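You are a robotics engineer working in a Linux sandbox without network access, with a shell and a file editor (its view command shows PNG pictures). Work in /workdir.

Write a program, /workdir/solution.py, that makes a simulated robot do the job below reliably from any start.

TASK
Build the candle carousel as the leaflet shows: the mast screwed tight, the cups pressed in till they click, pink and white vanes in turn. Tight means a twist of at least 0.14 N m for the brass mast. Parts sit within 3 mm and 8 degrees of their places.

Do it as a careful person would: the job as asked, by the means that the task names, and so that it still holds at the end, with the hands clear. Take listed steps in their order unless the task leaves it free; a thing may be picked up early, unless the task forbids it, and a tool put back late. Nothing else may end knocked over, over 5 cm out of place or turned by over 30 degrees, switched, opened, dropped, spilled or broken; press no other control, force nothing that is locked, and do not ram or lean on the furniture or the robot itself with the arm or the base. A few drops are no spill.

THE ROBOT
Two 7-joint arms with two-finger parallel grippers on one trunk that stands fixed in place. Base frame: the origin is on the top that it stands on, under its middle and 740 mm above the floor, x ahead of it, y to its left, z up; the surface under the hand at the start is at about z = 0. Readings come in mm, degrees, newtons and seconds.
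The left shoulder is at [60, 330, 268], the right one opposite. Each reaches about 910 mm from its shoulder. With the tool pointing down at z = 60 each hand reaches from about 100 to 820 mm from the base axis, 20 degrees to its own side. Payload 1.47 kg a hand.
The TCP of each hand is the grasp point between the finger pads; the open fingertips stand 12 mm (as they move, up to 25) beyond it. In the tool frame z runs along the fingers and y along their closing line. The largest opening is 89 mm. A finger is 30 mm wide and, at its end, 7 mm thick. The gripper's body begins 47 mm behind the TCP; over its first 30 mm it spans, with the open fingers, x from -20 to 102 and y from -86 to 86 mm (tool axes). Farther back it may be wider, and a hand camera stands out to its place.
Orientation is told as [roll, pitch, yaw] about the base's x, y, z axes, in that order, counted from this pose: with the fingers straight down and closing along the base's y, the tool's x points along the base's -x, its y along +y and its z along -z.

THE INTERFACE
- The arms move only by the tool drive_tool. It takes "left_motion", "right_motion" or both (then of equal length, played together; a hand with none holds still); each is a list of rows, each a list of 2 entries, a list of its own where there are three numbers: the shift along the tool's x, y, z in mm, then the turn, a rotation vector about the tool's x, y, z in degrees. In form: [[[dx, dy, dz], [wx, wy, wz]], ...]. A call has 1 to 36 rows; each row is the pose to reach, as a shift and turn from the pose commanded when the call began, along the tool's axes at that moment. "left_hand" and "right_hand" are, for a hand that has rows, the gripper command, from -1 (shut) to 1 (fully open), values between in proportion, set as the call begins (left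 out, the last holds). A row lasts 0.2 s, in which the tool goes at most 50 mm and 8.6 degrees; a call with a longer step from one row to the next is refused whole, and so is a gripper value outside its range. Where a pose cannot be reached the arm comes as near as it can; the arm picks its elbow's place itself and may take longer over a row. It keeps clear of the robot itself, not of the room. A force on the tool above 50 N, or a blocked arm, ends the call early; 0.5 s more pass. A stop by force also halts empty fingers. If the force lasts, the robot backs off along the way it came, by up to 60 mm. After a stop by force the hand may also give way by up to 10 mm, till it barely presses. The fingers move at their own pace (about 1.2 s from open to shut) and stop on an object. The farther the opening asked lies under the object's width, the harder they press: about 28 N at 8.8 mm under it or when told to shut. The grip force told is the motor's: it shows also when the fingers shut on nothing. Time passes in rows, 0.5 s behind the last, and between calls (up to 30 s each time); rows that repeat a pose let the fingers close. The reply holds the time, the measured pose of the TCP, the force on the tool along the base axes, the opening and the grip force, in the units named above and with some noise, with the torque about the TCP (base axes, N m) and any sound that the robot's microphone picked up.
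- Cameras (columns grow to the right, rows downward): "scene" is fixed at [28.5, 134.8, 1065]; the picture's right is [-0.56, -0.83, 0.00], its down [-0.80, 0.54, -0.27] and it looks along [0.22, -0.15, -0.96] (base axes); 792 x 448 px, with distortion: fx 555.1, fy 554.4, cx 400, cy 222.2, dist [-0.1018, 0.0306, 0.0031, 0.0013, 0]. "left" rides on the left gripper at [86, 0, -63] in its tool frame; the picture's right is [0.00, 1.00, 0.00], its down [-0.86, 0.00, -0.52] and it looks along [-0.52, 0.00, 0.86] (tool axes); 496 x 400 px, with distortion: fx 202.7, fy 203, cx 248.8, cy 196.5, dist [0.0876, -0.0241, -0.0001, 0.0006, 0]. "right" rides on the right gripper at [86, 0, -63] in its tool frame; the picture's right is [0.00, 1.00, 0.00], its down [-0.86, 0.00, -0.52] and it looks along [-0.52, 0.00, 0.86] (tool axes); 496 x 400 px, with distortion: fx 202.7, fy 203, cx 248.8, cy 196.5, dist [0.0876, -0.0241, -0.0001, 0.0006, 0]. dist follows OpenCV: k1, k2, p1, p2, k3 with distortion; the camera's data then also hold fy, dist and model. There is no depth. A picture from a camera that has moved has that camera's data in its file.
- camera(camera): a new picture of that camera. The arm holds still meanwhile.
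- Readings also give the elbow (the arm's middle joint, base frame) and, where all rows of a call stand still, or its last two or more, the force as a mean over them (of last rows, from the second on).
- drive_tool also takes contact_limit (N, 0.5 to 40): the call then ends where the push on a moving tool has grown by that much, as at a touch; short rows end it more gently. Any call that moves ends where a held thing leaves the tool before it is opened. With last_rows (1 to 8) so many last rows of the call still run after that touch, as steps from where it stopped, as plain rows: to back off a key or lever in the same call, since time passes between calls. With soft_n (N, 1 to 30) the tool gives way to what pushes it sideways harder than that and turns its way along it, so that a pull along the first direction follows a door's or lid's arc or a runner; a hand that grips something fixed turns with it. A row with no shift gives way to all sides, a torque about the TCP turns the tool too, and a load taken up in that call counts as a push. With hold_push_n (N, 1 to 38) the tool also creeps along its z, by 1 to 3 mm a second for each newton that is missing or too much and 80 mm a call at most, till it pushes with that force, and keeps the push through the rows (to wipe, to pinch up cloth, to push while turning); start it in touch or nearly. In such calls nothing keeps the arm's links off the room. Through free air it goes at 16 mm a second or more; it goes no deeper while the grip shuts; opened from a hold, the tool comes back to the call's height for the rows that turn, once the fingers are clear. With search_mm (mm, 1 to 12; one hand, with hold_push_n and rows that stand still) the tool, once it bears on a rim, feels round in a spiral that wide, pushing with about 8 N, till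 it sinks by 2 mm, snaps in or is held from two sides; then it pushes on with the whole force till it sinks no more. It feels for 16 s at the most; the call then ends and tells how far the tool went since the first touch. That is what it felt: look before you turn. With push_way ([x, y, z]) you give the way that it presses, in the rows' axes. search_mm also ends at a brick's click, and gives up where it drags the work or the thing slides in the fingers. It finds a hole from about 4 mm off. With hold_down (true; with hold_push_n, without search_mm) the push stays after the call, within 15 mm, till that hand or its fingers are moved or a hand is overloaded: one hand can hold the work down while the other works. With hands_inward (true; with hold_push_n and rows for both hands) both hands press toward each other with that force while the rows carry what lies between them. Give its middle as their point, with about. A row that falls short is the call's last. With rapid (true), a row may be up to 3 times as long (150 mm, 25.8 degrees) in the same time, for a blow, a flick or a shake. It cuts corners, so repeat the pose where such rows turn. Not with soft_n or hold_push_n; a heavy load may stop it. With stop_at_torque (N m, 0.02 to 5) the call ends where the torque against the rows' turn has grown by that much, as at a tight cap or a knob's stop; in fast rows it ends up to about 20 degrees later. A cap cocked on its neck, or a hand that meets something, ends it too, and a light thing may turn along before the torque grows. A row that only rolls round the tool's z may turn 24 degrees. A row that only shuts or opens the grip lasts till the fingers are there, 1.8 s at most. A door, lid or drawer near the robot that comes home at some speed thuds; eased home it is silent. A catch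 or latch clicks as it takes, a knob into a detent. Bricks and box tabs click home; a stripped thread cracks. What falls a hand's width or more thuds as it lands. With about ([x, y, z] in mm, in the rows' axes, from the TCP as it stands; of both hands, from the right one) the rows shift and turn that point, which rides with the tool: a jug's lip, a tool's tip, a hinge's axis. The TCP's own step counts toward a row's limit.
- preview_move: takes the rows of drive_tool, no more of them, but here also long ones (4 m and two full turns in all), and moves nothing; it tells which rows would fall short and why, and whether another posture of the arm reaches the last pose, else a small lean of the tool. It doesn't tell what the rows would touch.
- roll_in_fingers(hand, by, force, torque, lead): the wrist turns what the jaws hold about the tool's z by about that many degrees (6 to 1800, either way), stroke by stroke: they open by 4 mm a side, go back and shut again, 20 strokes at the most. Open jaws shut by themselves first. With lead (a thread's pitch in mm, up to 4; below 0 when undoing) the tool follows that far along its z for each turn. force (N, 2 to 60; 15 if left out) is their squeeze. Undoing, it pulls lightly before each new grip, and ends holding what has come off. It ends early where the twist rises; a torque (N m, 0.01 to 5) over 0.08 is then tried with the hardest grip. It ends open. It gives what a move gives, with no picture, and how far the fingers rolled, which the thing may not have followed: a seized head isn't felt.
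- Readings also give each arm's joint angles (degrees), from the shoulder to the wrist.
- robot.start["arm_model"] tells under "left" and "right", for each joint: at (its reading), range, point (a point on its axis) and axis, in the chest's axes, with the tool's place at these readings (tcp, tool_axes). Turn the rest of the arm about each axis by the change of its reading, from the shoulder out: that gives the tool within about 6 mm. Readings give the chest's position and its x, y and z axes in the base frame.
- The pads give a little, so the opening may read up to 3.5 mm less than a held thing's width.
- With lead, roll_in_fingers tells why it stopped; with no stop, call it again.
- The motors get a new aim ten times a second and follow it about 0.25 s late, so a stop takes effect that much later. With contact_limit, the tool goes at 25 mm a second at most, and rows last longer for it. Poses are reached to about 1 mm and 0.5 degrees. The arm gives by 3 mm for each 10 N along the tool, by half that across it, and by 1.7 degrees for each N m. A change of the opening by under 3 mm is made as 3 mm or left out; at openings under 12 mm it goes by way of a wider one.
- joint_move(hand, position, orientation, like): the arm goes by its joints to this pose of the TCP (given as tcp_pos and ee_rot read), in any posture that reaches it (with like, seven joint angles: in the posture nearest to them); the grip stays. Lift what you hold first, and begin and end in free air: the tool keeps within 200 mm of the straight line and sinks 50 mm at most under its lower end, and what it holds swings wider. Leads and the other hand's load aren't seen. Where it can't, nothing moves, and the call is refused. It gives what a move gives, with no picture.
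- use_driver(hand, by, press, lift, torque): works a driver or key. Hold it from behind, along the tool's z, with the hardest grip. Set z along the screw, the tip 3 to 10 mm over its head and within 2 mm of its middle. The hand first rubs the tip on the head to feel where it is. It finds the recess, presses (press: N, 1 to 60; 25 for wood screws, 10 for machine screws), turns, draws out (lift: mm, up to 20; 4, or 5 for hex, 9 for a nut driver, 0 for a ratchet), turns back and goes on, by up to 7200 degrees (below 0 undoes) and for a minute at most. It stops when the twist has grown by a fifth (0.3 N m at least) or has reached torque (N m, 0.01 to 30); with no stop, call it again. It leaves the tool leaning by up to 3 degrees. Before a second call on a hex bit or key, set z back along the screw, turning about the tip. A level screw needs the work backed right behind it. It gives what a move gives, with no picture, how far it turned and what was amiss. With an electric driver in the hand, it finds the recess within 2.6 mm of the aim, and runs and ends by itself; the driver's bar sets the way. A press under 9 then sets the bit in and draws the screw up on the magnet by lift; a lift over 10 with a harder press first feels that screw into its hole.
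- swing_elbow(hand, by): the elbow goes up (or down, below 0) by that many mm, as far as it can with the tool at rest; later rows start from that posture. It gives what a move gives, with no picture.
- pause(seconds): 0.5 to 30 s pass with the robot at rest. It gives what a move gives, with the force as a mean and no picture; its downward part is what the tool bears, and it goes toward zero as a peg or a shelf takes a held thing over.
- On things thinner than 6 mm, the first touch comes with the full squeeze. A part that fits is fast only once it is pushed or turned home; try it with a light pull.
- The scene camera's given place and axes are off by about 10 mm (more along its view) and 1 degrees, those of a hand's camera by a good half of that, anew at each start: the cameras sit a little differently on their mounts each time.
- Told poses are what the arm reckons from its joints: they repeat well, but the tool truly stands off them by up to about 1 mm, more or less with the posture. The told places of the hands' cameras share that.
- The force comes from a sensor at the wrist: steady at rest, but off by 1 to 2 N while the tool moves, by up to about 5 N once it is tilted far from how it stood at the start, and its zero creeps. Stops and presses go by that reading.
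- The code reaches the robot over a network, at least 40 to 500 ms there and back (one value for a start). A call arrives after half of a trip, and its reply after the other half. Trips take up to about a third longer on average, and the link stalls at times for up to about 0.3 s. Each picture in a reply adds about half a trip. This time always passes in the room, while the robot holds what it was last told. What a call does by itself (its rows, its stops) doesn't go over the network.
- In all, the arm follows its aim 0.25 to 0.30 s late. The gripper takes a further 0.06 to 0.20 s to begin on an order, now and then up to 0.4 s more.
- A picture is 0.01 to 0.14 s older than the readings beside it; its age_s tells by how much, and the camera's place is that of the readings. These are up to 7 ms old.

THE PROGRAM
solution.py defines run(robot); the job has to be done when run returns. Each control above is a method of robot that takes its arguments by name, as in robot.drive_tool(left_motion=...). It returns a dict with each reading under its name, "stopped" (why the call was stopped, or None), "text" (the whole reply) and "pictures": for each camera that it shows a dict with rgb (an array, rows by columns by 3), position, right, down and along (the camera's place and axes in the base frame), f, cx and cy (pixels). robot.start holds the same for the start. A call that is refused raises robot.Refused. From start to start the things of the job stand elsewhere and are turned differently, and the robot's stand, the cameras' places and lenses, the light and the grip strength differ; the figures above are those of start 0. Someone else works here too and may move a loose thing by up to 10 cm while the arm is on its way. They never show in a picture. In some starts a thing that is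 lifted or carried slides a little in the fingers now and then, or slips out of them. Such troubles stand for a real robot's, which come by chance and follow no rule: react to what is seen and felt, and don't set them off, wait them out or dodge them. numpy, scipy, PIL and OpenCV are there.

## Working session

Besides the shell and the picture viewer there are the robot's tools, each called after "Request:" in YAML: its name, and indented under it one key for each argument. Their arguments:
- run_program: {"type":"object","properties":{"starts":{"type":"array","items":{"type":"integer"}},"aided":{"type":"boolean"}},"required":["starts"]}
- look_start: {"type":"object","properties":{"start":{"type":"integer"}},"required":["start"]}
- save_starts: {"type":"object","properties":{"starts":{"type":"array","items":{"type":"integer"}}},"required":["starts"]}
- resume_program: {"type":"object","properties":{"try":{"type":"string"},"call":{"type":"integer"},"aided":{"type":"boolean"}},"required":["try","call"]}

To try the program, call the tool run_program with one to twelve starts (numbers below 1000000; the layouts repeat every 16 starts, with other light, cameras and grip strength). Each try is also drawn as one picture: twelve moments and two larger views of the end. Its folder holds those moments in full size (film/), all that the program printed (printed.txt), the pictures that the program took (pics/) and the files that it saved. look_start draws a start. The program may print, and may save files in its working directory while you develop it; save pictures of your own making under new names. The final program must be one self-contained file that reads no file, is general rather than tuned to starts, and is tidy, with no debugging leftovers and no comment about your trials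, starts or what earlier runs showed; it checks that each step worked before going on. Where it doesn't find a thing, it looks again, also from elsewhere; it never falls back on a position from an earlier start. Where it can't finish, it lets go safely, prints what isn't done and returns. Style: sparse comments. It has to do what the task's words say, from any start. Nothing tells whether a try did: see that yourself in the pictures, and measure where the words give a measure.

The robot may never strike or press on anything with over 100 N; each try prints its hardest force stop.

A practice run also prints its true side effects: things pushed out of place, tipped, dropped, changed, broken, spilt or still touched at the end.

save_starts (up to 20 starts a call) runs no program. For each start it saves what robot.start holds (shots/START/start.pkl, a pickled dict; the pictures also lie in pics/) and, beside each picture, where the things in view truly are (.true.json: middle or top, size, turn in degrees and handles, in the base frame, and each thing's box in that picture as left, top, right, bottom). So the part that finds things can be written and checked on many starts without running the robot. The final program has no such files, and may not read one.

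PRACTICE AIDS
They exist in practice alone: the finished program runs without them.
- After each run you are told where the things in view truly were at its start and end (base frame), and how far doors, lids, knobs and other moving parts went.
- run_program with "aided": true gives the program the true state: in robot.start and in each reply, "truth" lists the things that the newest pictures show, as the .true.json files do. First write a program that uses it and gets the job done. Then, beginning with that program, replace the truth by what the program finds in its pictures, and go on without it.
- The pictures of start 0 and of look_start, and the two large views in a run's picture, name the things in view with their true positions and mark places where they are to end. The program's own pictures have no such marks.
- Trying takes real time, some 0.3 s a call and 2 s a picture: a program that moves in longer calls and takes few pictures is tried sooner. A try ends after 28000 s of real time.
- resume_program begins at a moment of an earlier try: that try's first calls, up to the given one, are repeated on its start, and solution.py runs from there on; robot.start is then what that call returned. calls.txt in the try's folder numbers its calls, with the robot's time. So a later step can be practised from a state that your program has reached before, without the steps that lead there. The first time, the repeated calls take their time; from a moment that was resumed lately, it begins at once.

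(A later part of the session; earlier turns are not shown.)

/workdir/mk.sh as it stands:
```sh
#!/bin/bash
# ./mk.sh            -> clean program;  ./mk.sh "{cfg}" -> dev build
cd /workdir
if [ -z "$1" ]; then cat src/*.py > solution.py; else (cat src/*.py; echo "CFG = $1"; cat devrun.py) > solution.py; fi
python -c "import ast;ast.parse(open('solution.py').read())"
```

```bash
cd /workdir && ./mk.sh "{}" && cp -r src src_053 && cat devrun.py | head -120
```

```text
# ---------------------------------------------------------------- DEV
import pickle, time, traceback, os
np.set_printoptions(suppress=True, precision=1, linewidth=250)
class Spy:
    def __init__(self, robot):
        self.robot, self.start, self.Refused, self.log = robot, robot.start, robot.Refused, []
        self.f = open('trace.txt', 'w'); self.truth = None; self.n = CFG.get('call', 0); self.pics = 0
    def note(self, *a):
        print(*a, file=self.f, flush=True)
    def __getattr__(self, name):
        fn = getattr(self.robot, name)
        def call(**kw):
            try:
                r = fn(**kw)
            except self.Refused as e:
                self.note('#', self.n, name, 'REFUSED', e); raise
            self.n += 1
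            lite = {k: v for k, v in r.items() if k not in ('text',)}
            if r.get('pictures'):
                lite['pictures'] = {h: {**p, 'rgb': None} for h, p in r['pictures'].items()}; self.pics += 1
            self.log.append((name, {k: v for k, v in kw.items() if not k.endswith('motion')}, lite))
            if name == 'camera':
                self.truth = r.get('truth'); self.note('#', self.n, 'cam', kw['camera'][0], self.pics - 1); return r
            h = [h for h in HANDS if h + '_motion' in kw or kw.get('hand') == h][0]
            opts = ' '.join('%s=%s' % (k[:7], round(v, 2)) for k, v in kw.items() if isinstance(v, (int, float)))
            extra = [l[:75] for l in r.get('text', '').split('\n') if l.strip() and not l.startswith(('left_', 'right_', 'chest', 'time_s', 'left joints', 'right joints', 'taken', 'stops so', 'hardest'))]
            self.note('#', self.n, h[0].upper(), name[:5], len(kw.get(h + '_motion', [])), opts, 't%.0f' % r['time_s'], np.array(r[h + '_tcp_pos']), np.round(r[h + '_ee_rot']).astype(int), 'F', np.array(r[h + '_wrist_force']), 'g', r[h + '_finger_gap'], *[e.replace('the force on the tool changed by', 'TOUCH')[:60] for e in extra])
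            return r
        return call

def state_of(b):
    T = b.room.things
    return dict(things=[(t.kind, t.T, t.quality, T.index(t.host) if t.host else None, t.seat) for t in T], heights=b.room.tops[..., 0].copy(), mat=b.room.mat,
                arms=[(a.eye.fix, a.eye.cast, a.mount, a.parked, a.held and T.index(a.held), a.held and [g.T is a.grasp.T for g in grasps(a.held.kind)].index(True), a.grip) for a in b.arms],
                surveys=b.surveys, rolled=b.rolled, stale=b.room.stale, tight=b.tight, now={k: v for k, v in b.link.now.items() if k not in ('pictures', 'text')})

def restore(b, S):
    T = b.room.things = [Thing(k[0], pose(k[1][:3, 3], Rotation.from_matrix(k[1][:3, :3]).as_matrix())) for k in S['things']]
    for t, k in zip(T, S['things']): t.quality, t.host, t.seat = k[2], None if k[3] is None else T[k[3]], k[4]
    b.room.tops = np.stack([cv2.dilate(S['heights'], disc(r)) for r in Room.SPREADS], -1); b.room.mat = S['mat']
    for a, k in zip(b.arms, S['arms']):
        a.eye.fix, a.eye.cast, a.mount, a.parked = k[:4]; a.body = hand_body(a.mount); a.cloud.cache_clear()
        if k[4]: a.held = T[k[4]]; a.grasp = grasps(a.held.kind)[k[5]]; a.grip = k[6]
    b.surveys, b.room.stale, b.tight = S['surveys'], S['stale'], S['tight']; b.rolled = S.get('rolled', 0)

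def describe(x):
    if isinstance(x, Thing): return '%s@%s t%.0f y%.0f q%.2f' % (x.kind, x.centre, angle_between(x.T[:3, 2], EZ), bearing(x.T[:3, 0]), x.quality)
    if isinstance(x, Arm): return x.hand
    if isinstance(x, Grasp): return 'grasp(w%g z%s y%s)' % (x.width, np.round(x.T[:3, 2], 1), np.round(x.T[:3, 1], 1))
    if isinstance(x, Choice): return 'choice(%.1f %s %s tilt%.0f q%s)' % (x.cost, describe(x.arm), describe(x.grasp), angle_between(x.tool[:3, 2], -EZ), np.round(x.posture).astype(int))
    if isinstance(x, (str, bool, np.bool_)): return str(x)
    return ''

def watch(spy):
    states = {}
    def near_truth(t):
        c = [u for u in spy.truth or [] if t.kind.split()[-1] in u['name'].split()[-1] and norm(np.array(u['centre']) - t.centre) < 25]
        if not c: return ''
        u = min(c, key=lambda u: norm(np.array(u['centre']) - t.centre))
        return 'TRUE %s t%d y%d' % (np.array(u['centre']) - t.centre, u['tilt'], u['yaw'])
    def wrap_method(cls, name):
        fn = getattr(cls, name)
        def inner(self, *a, **k):
            if name in ('step', 'put', 'pass_over') and cls is Builder:
                states[spy.n] = state_of(self)
            if name == 'step':
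                spy.note('==== step at call', spy.n, self.steps_left()[0][0], 'cpu %.0f' % time.process_time())
                if CFG.get('until') and self.steps_left()[0][0].endswith(CFG['until']): raise KeyboardInterrupt
                CFG['steps'] = CFG.get('steps', 999) - 1
                if CFG['steps'] < 0 or spy.n > CFG.get('cap', 1900): raise KeyboardInterrupt
            quiet = name in ('track', 'study_grip', 'best_pick', 'seated', 'step')
            if not quiet: spy.note('>>', name, *[describe(x) for x in a])
            g0 = a[0].grip if name == 'study_grip' else None
            try:
                r = fn(self, *a, **k)
            except Trouble as e:
                if not getattr(e, 'told', 0): spy.note('!! TROUBLE in', name, e); e.told = 1
                raise
            if name == 'track': spy.note('   ' + name, describe(a[0]), r, near_truth(a[0]))
            if name == 'study_grip':
                D = inv(a[0].grasp.T) @ a[0].grip
                spy.note('   grip', D[:3, 3], rotvec(D[:3, :3]), 'chg %.1f/%.1f' % apart(g0, a[0].grip), 'q%.2f' % support(a[0].held, [a[1]]), near_truth(a[0].held))
            if name == 'best_pick': spy.note('   best_pick', describe(self.thing), describe(r) if r else None)
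            if name == 'survey':
                spy.note('   found', ' '.join('%s:%.2f' % (t.kind[:4], t.quality) for t in self.room.things)); states[spy.n] = state_of(self)
                if CFG.get('survey_only'): raise KeyboardInterrupt
            return r
        setattr(cls, name, inner)
    for name in ('step', 'survey', 'track', 'study_grip', 'take', 'pass_over', 'put', 'reach_mast', 'twist', 'tighten', 'recover', 'lay_down', 'slide', 'run_down', 'review'):
        if hasattr(Builder, name): wrap_method(Builder, name)
    wrap_method(Plan, 'best_pick')
    ins, snk = Builder.insert, Builder.sink
    def insert(self, arm, host, seat):
        self._g = lambda: levelled(host.T @ seat); return ins(self, arm, host, seat)
    def sink(self, arm, level, feel):
        tip = arm.held.shape.low[2] * EZ; a = apply(inv(self._g()) @ arm.aim @ inv(arm.grip), tip)
        r = snk(self, arm, level, feel); off = inv(self._g()) @ arm.held.T
        spy.note('   sink', arm.held.kind, 'aim', a[:2], 'at', apply(off, tip) - tip, 'IN' if r else 'miss', 'cam', np.round((inv(self._g()) @ arm.tool)[:2, 0])); return r
    Builder.insert, Builder.sink = insert, sink
    global in_place
    plain = in_place
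    def in_place(kind, off):
        if norm(off[:3, 3]) < 6: spy.note('   in_place', kind, off[:3, 3], rotvec(off[:3, :3]), plain(kind, off))
        return plain(kind, off)
    return states

def run(robot):
    spy = Spy(robot); states = watch(spy)
    if 'try' in CFG: spy.start = pickle.load(open('/workdir/runs/%s/log.pkl' % CFG['try'], 'rb'))['start']
    b = Builder(spy)
    b.link.now = robot.start
    for a in b.arms: a.aim = a.tool
    try:
        if 'try' in CFG:
            restore(b, pickle.load(open('/workdir/runs/%s/states.pkl' % CFG['try'], 'rb'))[CFG['call']])
            b.rise = lambda: None
        exec(open('/workdir/' + CFG['exp']).read(), {**globals(), 'b': b, 'spy': spy}) if 'exp' in CFG else b.build()
    except KeyboardInterrupt:
```

Request:
run_program:
  starts: [22,23,61,33]
  aided: true

```text
start 22: the program ran to its end; ended at 2053 s after 1086 calls; force stops 0; side effects: none; picture: runs/053_start22/film.png
truly, at the start (base frame, mm): carousel base middle [362.0, 33.0, 17.0], turned -87.0 degrees; toadstool deck middle [444.0, 311.0, 28.0], turned -89.0 degrees; red chime candle middle [342.0, 331.0, 39.0], turned -89.0 degrees; red chime candle middle [343.0, 291.0, 39.0], turned -89.0 degrees; red chime candle middle [344.0, 251.0, 39.0], turned -89.0 degrees; red chime candle middle [344.0, 211.0, 39.0], turned -89.0 degrees; rotor hub middle [199.0, -251.0, 34.0], turned -175.0 degrees; pink vane middle [326.0, -202.0, 24.0], turned -136.0 degrees; white vane middle [483.0, -320.0, 14.0], turned -56.0 degrees; pink vane middle [241.0, -6.0, 8.0], turned 82.0 degrees; white vane middle [205.0, -128.0, 14.0], turned 161.0 degrees; pink vane middle [312.0, -355.0, 18.0], turned -17.0 degrees; white vane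 middle [501.0, -19.0, 8.0], turned 79.0 degrees; brass mast middle [452.0, 223.0, 92.0], turned -89.0 degrees; brass candle cup middle [248.0, 432.0, 13.0], turned 147.0 degrees; brass candle cup middle [182.0, 89.0, 13.0], turned 166.0 degrees
truly, at the end (base frame, mm): carousel base middle [361.0, 35.0, 17.0], turned -112.0 degrees; toadstool deck middle [362.0, 35.0, 68.0], turned -157.0 degrees; red chime candle middle [383.0, -19.0, 62.0], turned 119.0 degrees; red chime candle middle [415.0, 57.0, 62.0], turned -97.0 degrees; red chime candle middle [308.0, 12.0, 62.0], turned -95.0 degrees; red chime candle middle [339.0, 88.0, 62.0], turned 135.0 degrees; rotor hub middle [362.0, 34.0, 192.0], turned -167.0 degrees; pink vane middle [344.0, -24.0, 202.0], turned -107.0 degrees; white vane middle [303.0, 20.0, 204.0], turned -167.0 degrees; pink vane middle [320.0, 77.0, 205.0], turned 135.0 degrees; white vane middle [379.0, 92.0, 204.0], turned 74.0 degrees; pink vane middle [421.0, 48.0, 202.0], turned 13.0 degrees; white vane middle [403.0, -10.0, 201.0], turned -47.0 degrees; brass mast middle [361.0, 35.0, 102.0], turned -138.0 degrees; brass candle cup middle [383.0, -19.0, 26.0], turned 38.0 degrees; brass candle cup middle [308.0, 12.0, 26.0], turned -8.0 degrees
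Setback: the white vane has to be taken afresh.
The carousel is built.
calls 1085 pics 190 cpu 213 left 0

start 23: the program ran to its end; ended at 2086 s after 1097 calls; force stops 0; side effects: none; picture: runs/053_start23/film.png
truly, at the start (base frame, mm): carousel base middle [348.0, -89.0, 17.0], turned -85.0 degrees; toadstool deck middle [451.0, 224.0, 28.0], turned -84.0 degrees; red chime candle middle [347.0, 235.0, 39.0], turned -84.0 degrees; red chime candle middle [352.0, 195.0, 39.0], turned -84.0 degrees; red chime candle middle [356.0, 156.0, 39.0], turned -84.0 degrees; red chime candle middle [360.0, 116.0, 39.0], turned -84.0 degrees; rotor hub middle [206.0, -267.0, 46.0], turned -51.0 degrees; pink vane middle [500.0, -150.0, 8.0], turned 6.0 degrees; white vane middle [510.0, 5.0, 8.0], turned 52.0 degrees; pink vane middle [537.0, -338.0, 8.0], turned -145.0 degrees; white vane middle [205.0, -418.0, 21.0], turned -58.0 degrees; pink vane middle [350.0, -451.0, 17.0], turned 74.0 degrees; white vane middle [380.0, -290.0, 24.0], turned -9.0 degrees; brass mast middle [466.0, 137.0, 92.0], turned -84.0 degrees; brass candle cup middle [105.0, 158.0, 13.0], turned -154.0 degrees; brass candle cup middle [95.0, 72.0, 13.0], turned 86.0 degrees
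truly, at the end (base frame, mm): carousel base middle [347.0, -89.0, 17.0], turned -89.0 degrees; toadstool deck middle [346.0, -89.0, 68.0], turned -121.0 degrees; red chime candle middle [387.0, -47.0, 62.0], turned 127.0 degrees; red chime candle middle [306.0, -49.0, 62.0], turned -165.0 degrees; red chime candle middle [388.0, -129.0, 62.0], turned 122.0 degrees; red chime candle middle [306.0, -130.0, 62.0], turned 32.0 degrees; rotor hub middle [347.0, -89.0, 192.0], turned -28.0 degrees; pink vane middle [296.0, -121.0, 204.0], turned -148.0 degrees; white vane middle [294.0, -61.0, 205.0], turned 152.0 degrees; pink vane middle [401.0, -117.0, 202.0], turned -28.0 degrees; white vane middle [350.0, -150.0, 203.0], turned -88.0 degrees; pink vane middle [345.0, -29.0, 204.0], turned 92.0 degrees; white vane middle [399.0, -58.0, 202.0], turned 30.0 degrees; brass mast middle [347.0, -89.0, 102.0], turned -177.0 degrees; brass candle cup middle [306.0, -131.0, 26.0], turned 160.0 degrees; brass candle cup middle [305.0, -49.0, 26.0], turned 106.0 degrees
Setback: the mast left the fingers.
The carousel is built.
calls 1097 pics 204 cpu 190 left 0

start 61: the program ran to its end; ended at 2489 s after 1101 calls; force stops 0; side effects: none; picture: runs/053_start61/film.png
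truly, at the start (base frame, mm): carousel base middle [275.0, 117.0, 17.0], turned 90.0 degrees; toadstool deck middle [402.0, 374.0, 28.0], turned -98.0 degrees; red chime candle middle [304.0, 410.0, 39.0], turned -98.0 degrees; red chime candle middle [298.0, 370.0, 39.0], turned -98.0 degrees; red chime candle middle [293.0, 331.0, 39.0], turned -98.0 degrees; red chime candle middle [287.0, 291.0, 39.0], turned -98.0 degrees; rotor hub middle [196.0, -154.0, 46.0], turned -103.0 degrees; pink vane middle [419.0, -15.0, 24.0], turned 10.0 degrees; white vane middle [248.0, -35.0, 24.0], turned 101.0 degrees; pink vane middle [105.0, -19.0, 8.0], turned 165.0 degrees; white vane middle [404.0, -149.0, 24.0], turned 1.0 degrees; pink vane middle [308.0, -212.0, 16.0], turned -126.0 degrees; white vane middle [502.0, -203.0, 8.0], turned -14.0 degrees; brass mast middle [395.0, 286.0, 92.0], turned -98.0 degrees; brass candle cup middle [228.0, 533.0, 13.0], turned -143.0 degrees; brass candle cup middle [100.0, 132.0, 13.0], turned 117.0 degrees
truly, at the end (base frame, mm): carousel base middle [274.0, 119.0, 17.0], turned 82.0 degrees; toadstool deck middle [274.0, 119.0, 68.0], turned -173.0 degrees; red chime candle middle [239.0, 165.0, 62.0], turned -62.0 degrees; red chime candle middle [228.0, 84.0, 62.0], turned 91.0 degrees; red chime candle middle [320.0, 154.0, 62.0], turned -147.0 degrees; red chime candle middle [309.0, 73.0, 62.0], turned 122.0 degrees; rotor hub middle [274.0, 119.0, 192.0], turned -81.0 degrees; pink vane middle [321.0, 157.0, 203.0], turned 39.0 degrees; white vane middle [227.0, 81.0, 203.0], turned -141.0 degrees; pink vane middle [284.0, 59.0, 203.0], turned -81.0 degrees; white vane middle [265.0, 179.0, 203.0], turned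 99.0 degrees; pink vane middle [218.0, 140.0, 204.0], turned 159.0 degrees; white vane middle [331.0, 98.0, 203.0], turned -20.0 degrees; brass mast middle [274.0, 119.0, 102.0], turned 171.0 degrees; brass candle cup middle [228.0, 84.0, 26.0], turned -68.0 degrees; brass candle cup middle [239.0, 165.0, 26.0], turned -140.0 degrees
Setback: the cup has to be taken afresh.
Setback: the hub is not where it was.
The carousel is built.
calls 1101 pics 200 cpu 238 left 0

start 33: the program ran to its end; ended at 2092 s after 1047 calls; force stops 0; side effects: none; picture: runs/053_start33/film.png
truly, at the start (base frame, mm): carousel base middle [334.0, 61.0, 17.0], turned -88.0 degrees; toadstool deck middle [378.0, 305.0, 28.0], turned -90.0 degrees; red chime candle middle [275.0, 326.0, 39.0], turned -90.0 degrees; red chime candle middle [276.0, 286.0, 39.0], turned -90.0 degrees; red chime candle middle [276.0, 246.0, 39.0], turned -90.0 degrees; red chime candle middle [276.0, 206.0, 39.0], turned -90.0 degrees; rotor hub middle [89.0, -153.0, 34.0], turned 99.0 degrees; pink vane middle [351.0, -95.0, 19.0], turned 87.0 degrees; white vane middle [182.0, -63.0, 18.0], turned -75.0 degrees; pink vane middle [241.0, -229.0, 24.0], turned 60.0 degrees; white vane middle [177.0, 37.0, 8.0], turned 11.0 degrees; pink vane middle [493.0, -254.0, 8.0], turned -130.0 degrees; white vane middle [327.0, -337.0, 11.0], turned -45.0 degrees; brass mast middle [384.0, 217.0, 92.0], turned -90.0 degrees; brass candle cup middle [219.0, 326.0, 16.0], turned -90.0 degrees; brass candle cup middle [453.0, 76.0, 13.0], turned -39.0 degrees
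truly, at the end (base frame, mm): carousel base middle [333.0, 57.0, 17.0], turned -122.0 degrees; toadstool deck middle [334.0, 58.0, 68.0], turned -151.0 degrees; red chime candle middle [347.0, 1.0, 62.0], turned -67.0 degrees; red chime candle middle [320.0, 114.0, 62.0], turned 114.0 degrees; red chime candle middle [277.0, 44.0, 62.0], turned -49.0 degrees; rotor hub middle [333.0, 58.0, 192.0], turned 75.0 degrees; pink vane middle [348.0, 117.0, 202.0], turned 75.0 degrees; white vane middle [391.0, 75.0, 204.0], turned 15.0 degrees; pink vane middle [274.0, 42.0, 202.0], turned -165.0 degrees; white vane middle [317.0, 0.0, 204.0], turned -105.0 degrees; pink vane middle [375.0, 15.0, 205.0], turned -46.0 degrees; white vane middle [290.0, 101.0, 201.0], turned 135.0 degrees; brass mast middle [333.0, 57.0, 102.0], turned 127.0 degrees; brass candle cup middle [320.0, 114.0, 26.0], turned -10.0 degrees; brass candle cup middle [347.0, 1.0, 26.0], turned -122.0 degrees; brass candle cup middle [277.0, 44.0, 26.0], turned 165.0 degrees
Setback: the cup has to be taken afresh.
The carousel is built.
calls 1047 pics 184 cpu 187 left 0
```

View /workdir/runs/053_start33/film.png

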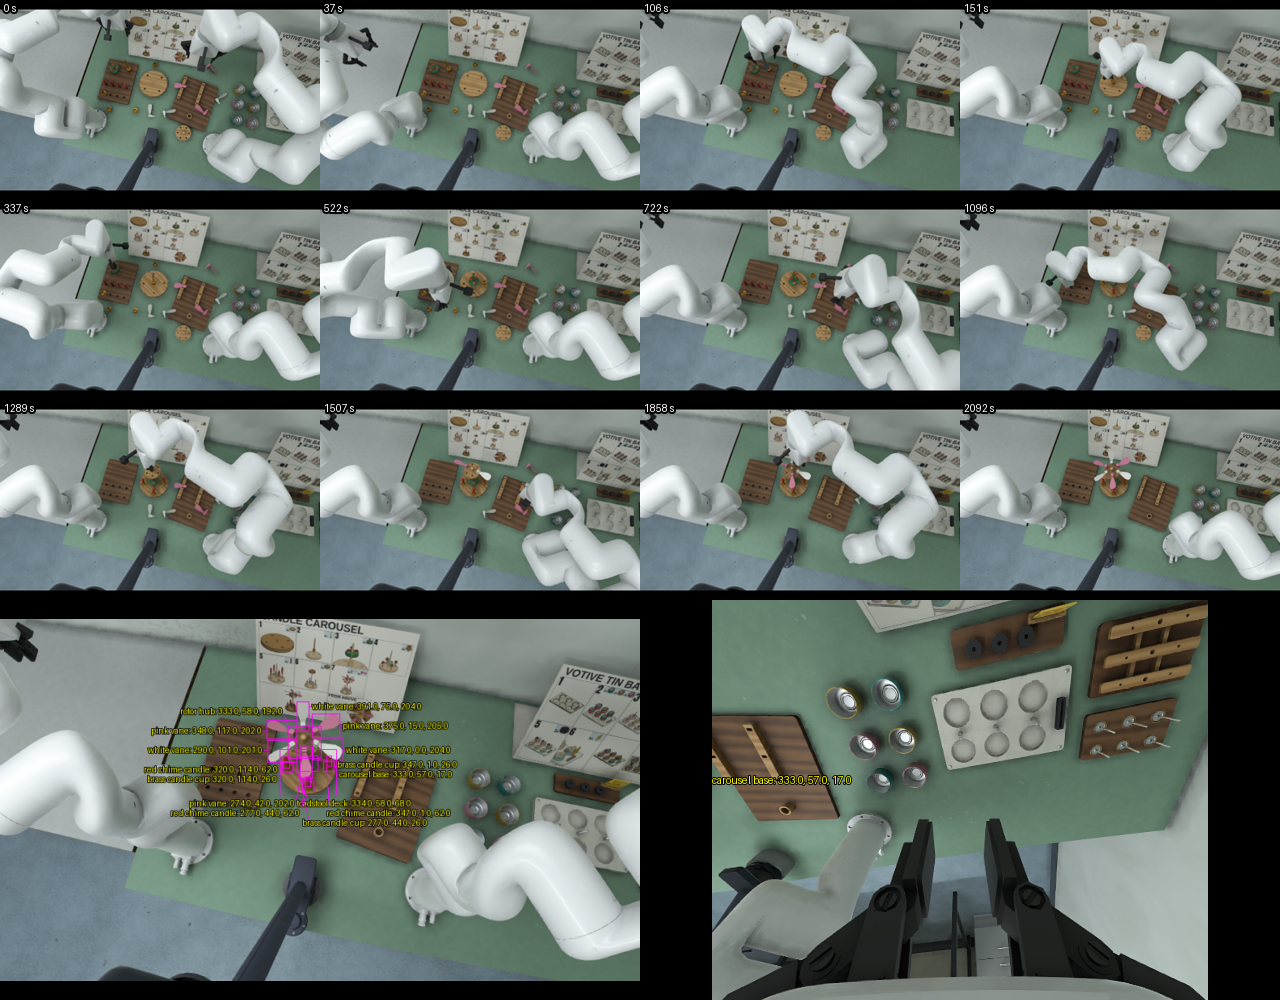

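```bash
cd /workdir && cat src/20_shapes.py && cat t82.py
```

```text
# ---------------------------------------------------------------- shapes

class Piece:
    """A convex solid of one colour."""

    def __init__(self, vertices, colour=None):
        self.vertices, self.colour = np.asarray(vertices, float), colour
        self.hull = ConvexHull(self.vertices)
        self.planes = np.unique(self.hull.equations.round(4), axis=0)
        self.low, self.high = self.vertices.min(0), self.vertices.max(0)

    def distance(self, pts):
        return (pts @ self.planes[:, :3].T + self.planes[:, 3]).max(1)

    def surface(self, spacing):
        pts = []
        for a, b, c in self.vertices[self.hull.simplices]:
            n = int(max(norm(a - b), norm(b - c), norm(c - a)) / spacing * 1.5) + 1
            u, v = np.nonzero(np.add.outer(np.arange(n + 1), np.arange(n + 1)) <= n)
            pts.append(a + np.outer(u / n, b - a) + np.outer(v / n, c - a))
        pts = np.concatenate([self.vertices] + pts)
        return pts[np.unique(np.floor(pts / spacing), axis=0, return_index=True)[1]]


class Shape:
    """Convex pieces, and flat dark marks (holes, slots) on faces that look along +z."""

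    def __init__(self, pieces, marks=(), period=360, spacing=4.0):
        self.pieces, self.marks, self.period, self.spacing = pieces, marks, period, spacing
        corners = np.concatenate([p.vertices for p in pieces])
        self.low, self.high = corners.min(0), corners.max(0)
        self.centre = (self.low + self.high) / 2
        self.radius = np.linalg.norm(corners - self.centre, axis=1).max()
        self.flat = min(self.high[:2] - self.low[:2]) > 150
        self.colours = sorted({p.colour for p in pieces if p.colour})

    def points(self):
        return np.concatenate([p.surface(self.spacing) for p in self.pieces])

    def probes(self):
        """A few evenly spread points of each colour."""
        found = {}
        for colour in self.colours:
            pts = np.concatenate([p.surface(self.radius / 14) for p in self.pieces if p.colour == colour])
            picked, gaps = [], np.linalg.norm(pts - self.centre, axis=1)
            for _ in range(48 // len(self.colours)):
                picked.append(pts[gaps.argmax()])
                gaps = np.minimum(gaps, np.linalg.norm(pts - picked[-1], axis=1))
            found[colour] = np.array(picked)
        return found

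    def distance(self, pts, reach=20.0):
        out = np.full(len(pts), reach, float)
        for p in self.pieces:
            near = np.flatnonzero(((pts > p.low - reach) & (pts < p.high + reach)).all(1))
            out[near] = np.minimum(out[near], p.distance(pts[near]))
        return out


class Solid:
    """A shape at a pose."""

    def __init__(self, shape, T):
        self.shape, self.T = shape, T

    @property
    def centre(self):
        return apply(self.T, self.shape.centre)

    def distance(self, pts, reach=20.0):
        return self.shape.distance(apply(inv(self.T), pts), reach)


def box(x, y, z, colour=None):
    return Piece(list(itertools.product(x, y, z)), colour)


def ring(r, z, at=(0, 0), sides=24):
    a = np.arange(sides) * 2 * math.pi / sides
    return np.column_stack([at[0] + r * np.cos(a), at[1] + r * np.sin(a), np.full(sides, float(z))])


def turned(profile, colour=None, at=(0, 0), sides=24):
    return Piece(np.concatenate([ring(r, z, at, sides) for r, z in profile]), colour)


@functools.lru_cache(maxsize=None)
def ball(radius):
    return Shape([turned([(radius * math.cos(a), radius * math.sin(a)) for a in (-1.3, -0.65, 0, 0.65, 1.3)], sides=10)])


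def slab(length, width, height, corner, colour):
    outline = [(sx * (length / 2 - corner + corner * math.cos(a)), sy * (width / 2 - corner + corner * math.sin(a)))
               for sx in (-1, 1) for sy in (-1, 1) for a in (0, 0.52, 1.05, 1.57)]
    return Piece([(x, y, z) for x, y in outline for z in (0, height)], colour)


TRAY_TOP, RAIL_TOP, BASE_TOP, HOLE_RADIUS, BOSS_TOP, MAST_TOP = 12.0, 28.0, 22.0, 58.0, 30.0, 160.0
CUP_STEM, CUP_FLOOR, CUP_TOP = 9.0, 12.5, 26.0
HUB_BORE, HUB_FACE, SLOT_RADIUS, PEG_LENGTH = 24.0, 42.0, 30.0, 14.0
BLADE = pose([0, 0, 14.0], rot(EX, 30))
BLADE_EDGE = [(6, 3.8), (44, 16.0), (51, 15.9), (57, 15.2), (62, 12.4), (65.7, 6.0)]


def vane(colour):
    """Origin under the block, the peg toward -z and the blade toward +x."""
    blade = apply(BLADE, [(u, s * v, w) for u, v in BLADE_EDGE for s in (-1, 1) for w in (-1, 1)])
    block, peg = ([(s * x, t * y, z) for x, y, z in sections for s in (-1, 1) for t in (-1, 1)] for sections in (
        ((5, 5, 0), (6, 6, 1.1), (6, 6, 22)), ((3.2, 1.5, -PEG_LENGTH), (4, 1.95, 0.8 - PEG_LENGTH), (4, 1.95, 0))))
    return Shape([Piece(part, colour) for part in (block, peg, blade)], spacing=3)


def pads():
    """The fully open fingers as the hand's own camera sees them."""
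    faces = [(14.1, 44.4, 10.2), (15, 47.8, 12.3), (15, 52.3, 12.3)]
    corners = [(s * u, y, z) for x, y, tip in faces for u, z in ((x, -40), (x, tip - 2), (x - 2, tip)) for s in (-1, 1)]
    return Shape([Piece(np.array(corners) * [1, s, 1], "black") for s in (-1, 1)])


SLOT = np.array([(SLOT_RADIUS + x, y, HUB_FACE) for x, y in ((-4.8, -2.8), (4.8, -2.8), (4.8, 2.8), (-4.8, 2.8))])
SHAPES = {
    "base": Shape([turned([(79.5, 2), (79.5, 20.3), (78, BASE_TOP)], "wood", sides=72), turned([(3, BASE_TOP), (3, 33)], sides=8)],
                  [ring(5.35, BASE_TOP, HOLE_RADIUS * heading(a)) for a in (0, 90, 180, 270)], 90, 12),
    "mast": Shape([turned([(12, 0), (12, BOSS_TOP)], "brass"), turned([(4, BOSS_TOP), (4, 128)], "brass", sides=16),
                   turned([(3.5, 128), (3, MAST_TOP - 4), (0.5, MAST_TOP)], sides=12)], period=0),
    "deck": Shape([turned([(28.7, 0), (28.7, 12)], "green", sides=48)]
                  + [turned([(7.2, 25), (6.1, 29), (3.2, 32.3)], "red", 19.1 * heading(a), 16) for a in (0, 120, 240)],
                  [ring(4.35, 12)], 120),
    "cup": Shape([turned([(4.7, 0), (4.7, 10.5)], "brass", sides=16),
                  turned([(8, 10.5), (14.6, 11.5), (14.6, 12.5)], "brass", sides=32),
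                  turned([(9.7, 12.5), (9.7, CUP_TOP)], "gilt")], [ring(7.95, CUP_TOP)], 0, 3),
    "candle": Shape([turned([(6.5, 0), (6.5, 65), (2, 73)], "red"), turned([(1, 73), (1, 81)], sides=4)], period=0),
    "hub": Shape([turned([(39.8, 25.5), (39.8, HUB_FACE)], "wood", sides=60), turned([(8, 0), (8, 25.5)]),
                  turned([(8, HUB_FACE), (8, 61), (6.5, 65), (3, 67.5)], "wood")],
                 [SLOT @ rot(EZ, a).T for a in range(0, 360, 60)], 60, 5),
    "pink vane": vane("pink"),
    "white vane": vane("white"),
    "held white vane": vane("pale"),
    "candle tray": Shape([slab(255.4, 183, TRAY_TOP, 8, "walnut")], period=180, spacing=20),
    "vane tray": Shape([slab(271.3, 211.4, TRAY_TOP, 8, "walnut"), turned([(13.5, 12), (13.5, 34.5)], "wood", (-87.5, 0), 12)]
                       + [box((-13.7, 122), (y - 8.5, y + 8.5), (TRAY_TOP, RAIL_TOP), "wood") for y in (90.3, -16.4)], spacing=20),
    "pads": pads(),
}


def rotor_shape(vanes):
    """The hub with these vanes in it."""
    hub = SHAPES["hub"]
    pieces = [Piece(apply(v.seat, p.vertices), p.colour) for v in vanes for p in v.shape.pieces[::2]]
    slots = [m for m in hub.marks if all(norm(m.mean(0) - v.seat[:3, 3]) > 5 for v in vanes)]
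    shape = Shape(hub.pieces + pieces, slots, 360 if vanes else hub.period)
    shape.centre = hub.centre
    return shape


def finger_swing(gap):
    return math.asin((gap / 2 - 8.9) / 55)


def finger_tip(gap):
    """How far the fingertips stand beyond the TCP."""
    return 55 * math.cos(finger_swing(gap)) - 30


@functools.lru_cache(maxsize=None)
def fingers(gap):
    inner, tip, swing = gap / 2, finger_tip(gap), finger_swing(gap)
    bulge = [(35 + r * math.sin(swing + a), -91 + r * math.cos(swing + a)) for r, a in ((61, 0.25), (55, 0.52), (28, 0.9))]
    pieces, links = [], []
    for s in (-1, 1):
        pieces += [box((-15.3, 15.3), (s * inner, s * (inner + 7.7)), (tip - 41, tip)),
                   box((-8.5, 8.5), (s * (inner + 7.7), s * (inner + 14)), (tip - 41, tip - 8))]
        root = [(inner + 1, tip - 41), (inner + 15, tip - 39), (12, -76), (35, -85)]
        links += [Piece([(x, s * y, z) for y, z in root for x in (-15, 15)]),
                  Piece([(x, s * y, z) for y, z in root[1:] + bulge for x in (-7, 7)])]
    return Shape(pieces, spacing=3.5), Shape(links, spacing=9)


def hand_body(camera):
    """Palm, wrist and camera in the tool frame; camera is that camera's pose there."""
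    sections = ((22, 50, -46), (31, 52, -80), (38, 47, -145))
    palm = [(a * x * u, b * y * v, z) for x, y, z in sections for u, v in ((1, 0.5), (0.7, 1)) for a in (-1, 1) for b in (-1, 1)]
    eye = apply(camera, list(itertools.product((-15, 15), (-15, 15), (-32, 2))))
    strut = [p + d for p in (apply(camera, [0, 0, -18]), np.array([34.0, 0, -119])) for d in itertools.product((-6, 6), repeat=3)]
    return Shape([Piece(palm), turned([(39, -145), (39, -200)], sides=12), box((-57, -28), (-17, 17), (-116, -78)),
                  box((-11, 11), (-56, 56), (-173, -150)), Piece(eye), Piece(strut)], spacing=9)
exec(open('mock.py').read().split("if __name__")[0])
run,kind=sys.argv[1],sys.argv[2]; rng=np.random.default_rng(int(sys.argv[3]))
SS=pickle.load(open('runs/'+run+'/states.pkl','rb'))
def n(S,k): return sum(t[0].endswith(k) and t[3] is not None for t in S['things'])
want={'cup':3,'candle':3,'vane':4,'hub':0}[kind]
key=min(k for k in SS if k!='end' and n(SS[k],kind)==want and (kind!='hub' or n(SS[k],'candle')==4))
m,b=mocked('runs/'+run,key); base=b.only('base')
thing=[t for t in b.room.things if t.kind.endswith(kind) and t.host is None][0]
def rests(shape):
    H=ConvexHull(np.concatenate([p.vertices for p in shape.pieces])); com=np.average([p.hull.points.mean(0) for p in shape.pieces],0,[p.hull.volume for p in shape.pieces]); out=[]
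    for eq,s in zip(H.equations,H.simplices):
        nrm=eq[:3]; p=com-(com@nrm+eq[3])*nrm
        if (H.equations@np.append(p,1)).max()<1e-3 and not any(angle_between(nrm,o)<3 or shape.period==0 and abs(nrm[2]-o[2])<.05 for o in out): out.append(nrm)
    return out
R0=[frame(-nrm,np.cross(nrm,[.3,.5,.1])).T for nrm in rests(thing.shape)]
if kind=='candle': R0=[R for R in R0 if abs(R[2,2])<.1]
print(key,[round(angle_between(R[:,2],EZ)) for R in R0])
others=[t for t in b.room.things if t is not thing]; k=0
while k<int(sys.argv[4]):
    r=rng.uniform(20,75); T=pose(base.centre+r*heading(rng.uniform(0,360)),rot(EZ,rng.uniform(0,360))@R0[rng.integers(len(R0))])@pose(-thing.shape.centre)
    T=shifted(T,(BASE_TOP+.2-apply(T,thing.shape.points)[:,2].min())*EZ)
    if clearance(others,apply(T,thing.shape.points),5).min()<0: continue
    k+=1; thing.T=T; t0=time.time(); out=[]; strokes=[]
    for s in range(4):
        p=b.plan(thing); c=p.best_pick(); how='pick'
        if not c: c=p.best_pinch(); how='pinch'
        if not c: c=p.best_slide(strokes); how='slide'
        out.append(how+'(t%d c%.0f)'%(angle_between(c.tool[:3,2],-EZ),c.cost) if c else 'NONE')
        if not c or how!='slide': break
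        strokes.append(c.goal); thing.T=shifted(thing.T,c.goal*.6); out[-1]+='r%d'%norm((thing.centre-base.centre)[:2])
    print('r%d t%d'%(r,angle_between(T[:3,2],EZ)),*out,'%.0fs'%(time.time()-t0),flush=True)
```

```bash
cd /workdir && for f in runs/*/trace.txt; do n=$(grep -n "left the fingers" $f | grep TROUBLE | cut -d: -f1); for k in $n; do echo "== $f"; sed -n "1,${k}p" $f | grep -E "^(>>|====)" | tail -2 | cut -c1-110;  sed -n "$((k-2)),${k}p" $f | cut -c1-170; done; done
```

```text
== runs/024_start0/trace.txt
==== step at call 130 mount a cup cpu 35
>> take cup@[141.3 436.1  12.9] t0 y-24 q0.71 choice(9.3 left grasp(w19.4 z[-0.1 -0.4 -0.9] y[ 1.  -0.3 -0. ])
# 141 L drive 3 left_ha=-1.0 t433 [143.1 438.8  42.9] [   0  -25 -123] F [-0.7  0.  -0.4] g 18.8
# 142 L drive 7  t435 [143.4 439.2  68.1] [   0  -25 -123] F [-1.2  0.1 -0.8] g 0.0 stopped in row 7 (left hand): the held thing left the tool; 
!! TROUBLE in take the cup left the fingers
== runs/024_start0/trace.txt
==== step at call 462 mount a cup cpu 165
>> take cup@[186.4  67.1  13. ] t0 y-3 q0.85 choice(3.8 right grasp(w19.4 z[-0. -0. -1.] y[ 1.  -0.3  0. ]) ti
# 477 R drive 3 right_h=-1.0 t1159 [186.8  66.8  39.3] [   0    0 -124] F [-0.7  0.1  0.5] g 18.8
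# 478 R drive 6  t1161 [187.1  67.   63. ] [   0    0 -124] F [-0.6  0.   0.8] g 0.0 stopped in row 5 (right hand): the held thing left the tool;
!! TROUBLE in take the cup left the fingers
== runs/026_start0/trace.txt
==== step at call 953 mount a pink vane cpu 50
>> take pink vane@[ 317.1 -192.6   25.1] t89 y137 q0.84 choice(12.3 right grasp(w2 z[0.  0.9 0.5] y[ 0.  -0.5 
# 968 R drive 7  t2158 [ 322.6 -189.1   76.7] [ 31 -11 137] F [-1.3  0.1  0.7] g 2.0
# 969 R drive 5  t2160 [ 322.  -189.3  122.1] [ 31 -11 137] F [-1.4 -0.1  1. ] g 0.0 stopped in row 5 (right hand): the held thing left the tool;
!! TROUBLE in take the pink vane left the fingers
== runs/039_start1/trace.txt
==== step at call 878 mount a pink vane cpu 132
>> take pink vane@[ 493.1 -254.7    8.7] t72 y-130 q0.81 choice(14.9 right grasp(w2 z[0.  0.9 0.5] y[-0.   0.5
# 897 R drive 6  t1670 [ 481.3 -248.3   58.1] [-47   2  50] F [0.8 1.  0.3] g 2.1
# 898 R drive 4  t1671 [ 481.3 -249.5  102.1] [-47   2  50] F [0.9 1.1 0.4] g 0.0 stopped in row 4 (right hand): the held thing left the tool;
!! TROUBLE in take the pink vane left the fingers
== runs/049_start17/trace.txt
>> take cup@[218.5 326.   15.1] t0 y-4 q0.65 choice(11.7 left grasp(w19.4 z[-0.2 -0.7 -0.7] y[ 1.  -0.3 -0. ])
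>> put left choice(2.1 left  tilt48 q[ 15   3   0 154  65  54  28])
>> put left choice(2.1 left  tilt48 q[ 15   3   0 154  65  54  28])
# 447 L drive 2  t980 [223.  337.8 140.3] [   0  -48 -109] F [-0.5  0.4 -0.5] g 0.0 stopped in row 2 (left hand): the held thing left the tool; 
!! TROUBLE in put the cup left the fingers
== runs/049_start17/trace.txt
>> survey
>> take cup@[218.8 325.9  16.4] t0 y-12 q0.64 choice(13.9 left grasp(w19.4 z[-0. -0. -1.] y[ 0.5 -0.9  0. ]) t
# 511 L drive 3 left_ha=-1.0 t1111 [219.7 325.3  41.9] [   0    0 -162] F [-0.9 -0.1  0.3] g 18.9
# 512 L drive 7  t1113 [219.6 325.2  62.6] [   0    0 -162] F [-1.2 -0.4  0.2] g 0.0 stopped in row 6 (left hand): the held thing left the tool; 
!! TROUBLE in take the cup left the fingers
== runs/049_start17/trace.txt
==== step at call 1085 mount a pink vane cpu 267
>> take pink vane@[ 493.4 -255.1    8.6] t73 y-130 q0.85 choice(16.1 right grasp(w2 z[0.  0.9 0.5] y[-0.   0.5
# 1107 R drive 3 right_h=-1.0 t2253 [ 481.  -248.8   32.4] [-47   2  50] F [0.8 0.  1.5] g 2.0
# 1108 R drive 6  t2255 [ 481.7 -248.8   56.8] [-47   2  50] F [ 1.  -0.2  1.7] g 0.0 stopped in row 6 (right hand): the held thing left the tool;
!! TROUBLE in take the pink vane left the fingers
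== runs/049_start28/trace.txt
==== step at call 154 mount a cup cpu 73
>> take cup@[217.8 -53.2  13.6] t0 y-3 q0.79 choice(3.3 left grasp(w19.4 z[-0. -0. -1.] y[-0.9 -0.5  0. ]) til
# 167 L drive 3 left_ha=-1.0 t420 [218.5 -53.6  40.3] [  0   0 117] F [ 0.5 -0.5  0. ] g 18.3
# 168 L drive 6  t422 [217.4 -52.9  64.9] [  0   0 117] F [ 0.3 -0.3 -0.6] g 0.0 stopped in row 6 (left hand): the held thing left the tool; 
!! TROUBLE in take the cup left the fingers
== runs/049_start45/trace.txt
>> pass_over left  grasp(w9.4 z[-0.7 -0.4  0.6] y[ 0.5 -0.9 -0. ])
>> pass_over right  grasp(w19.4 z[-0. -0. -1.] y[0. 1. 0.])
>> pass_over right  grasp(w19.4 z[-0. -0. -1.] y[0. 1. 0.])
# 280 R drive 7  t615 [380.7 -89.5 444.8] [  0 -65 120] F [0.7 1.2 1.2] g 0.0
!! TROUBLE in pass_over the cup left the fingers
== runs/050_start45/trace.txt
>> take cup@[146.9 548.9  14.1] t0 y7 q0.82 choice(5.1 left grasp(w19.4 z[-0. -0. -1.] y[-0.3  1.   0. ]) tilt
>> put left choice(1.6 left  tilt0 q[ 42 -23   0 174   0  30  13])
# 543 L joint 0  t1105 [299.7 309.1 341.5] [   0    0 -132] F [-0.1 -0.3 -0.2] g 18.5
# 544 L joint 0  t1107 [244.  166.4 340.7] [  0   0 151] F [ 0.  -0.4  0.2] g 0.0 heard: thud stopped (left hand): the held thing left the tool; the comma
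!! TROUBLE in put the cup left the fingers
== runs/051_start45/trace.txt
>> take cup@[134.1 541.2  12.2] t47 y-17 q0.70 choice(9.1 left grasp(w19.4 z[-0.3 -0.3 -0.9] y[ 0.7 -0.7  0. ]
>> put left choice(2.4 left  tilt25 q[ 21 -14   2 166  35  44  40])
   track base@[274.7 116.   17.5] t0 y31 q0.66 True TRUE [ 0.3  2.  -0.5] t0 y76
# 630 L drive 2 contact=5 t1262 [253.7 175.7  80.6] [   0  -25 -134] F [-0.4 -0.6  0.4] g 0.0 stopped in row 1 (left hand): the held thing left the tool; 
!! TROUBLE in put the cup left the fingers
== runs/052_start18/trace.txt
>> pass_over right  grasp(w12 z[-0. -0. -1.] y[0. 1. 0.])
>> put left choice(2.8 left  tilt0 q[-15 -21   0 137   0  65 131])
>> put left choice(2.8 left  tilt0 q[-15 -21   0 137   0  65 131])
# 1470 L drive 14  t2621 [398.  287.4 364.9] [-26  -7 -37] F [ 0.1 -1.2 -0.8] g 0.0 heard: thud stopped in row 8 (left hand): the held thing left the tool; 
!! TROUBLE in put the pink vane left the fingers
== runs/053_start23/trace.txt
>> take mast@[466.5 136.7  92. ] t0 y2 q0.75 choice(0.5 right grasp(w8 z[-0. -0. -1.] y[ 0. -1.  0.]) tilt0 q[
>> put right choice(0.0 right  tilt0 q[ 40 -11   0 143   0  47   5])
>> put right choice(0.0 right  tilt0 q[ 40 -11   0 143   0  47   5])
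# 97 R drive 10  t185 [420.5  49.2 202.3] [   0    0 -165] F [-0.5 -0.1  0.1] g 0.0 stopped in row 4 (right hand): the held thing left the tool;
!! TROUBLE in put the mast left the fingers
```

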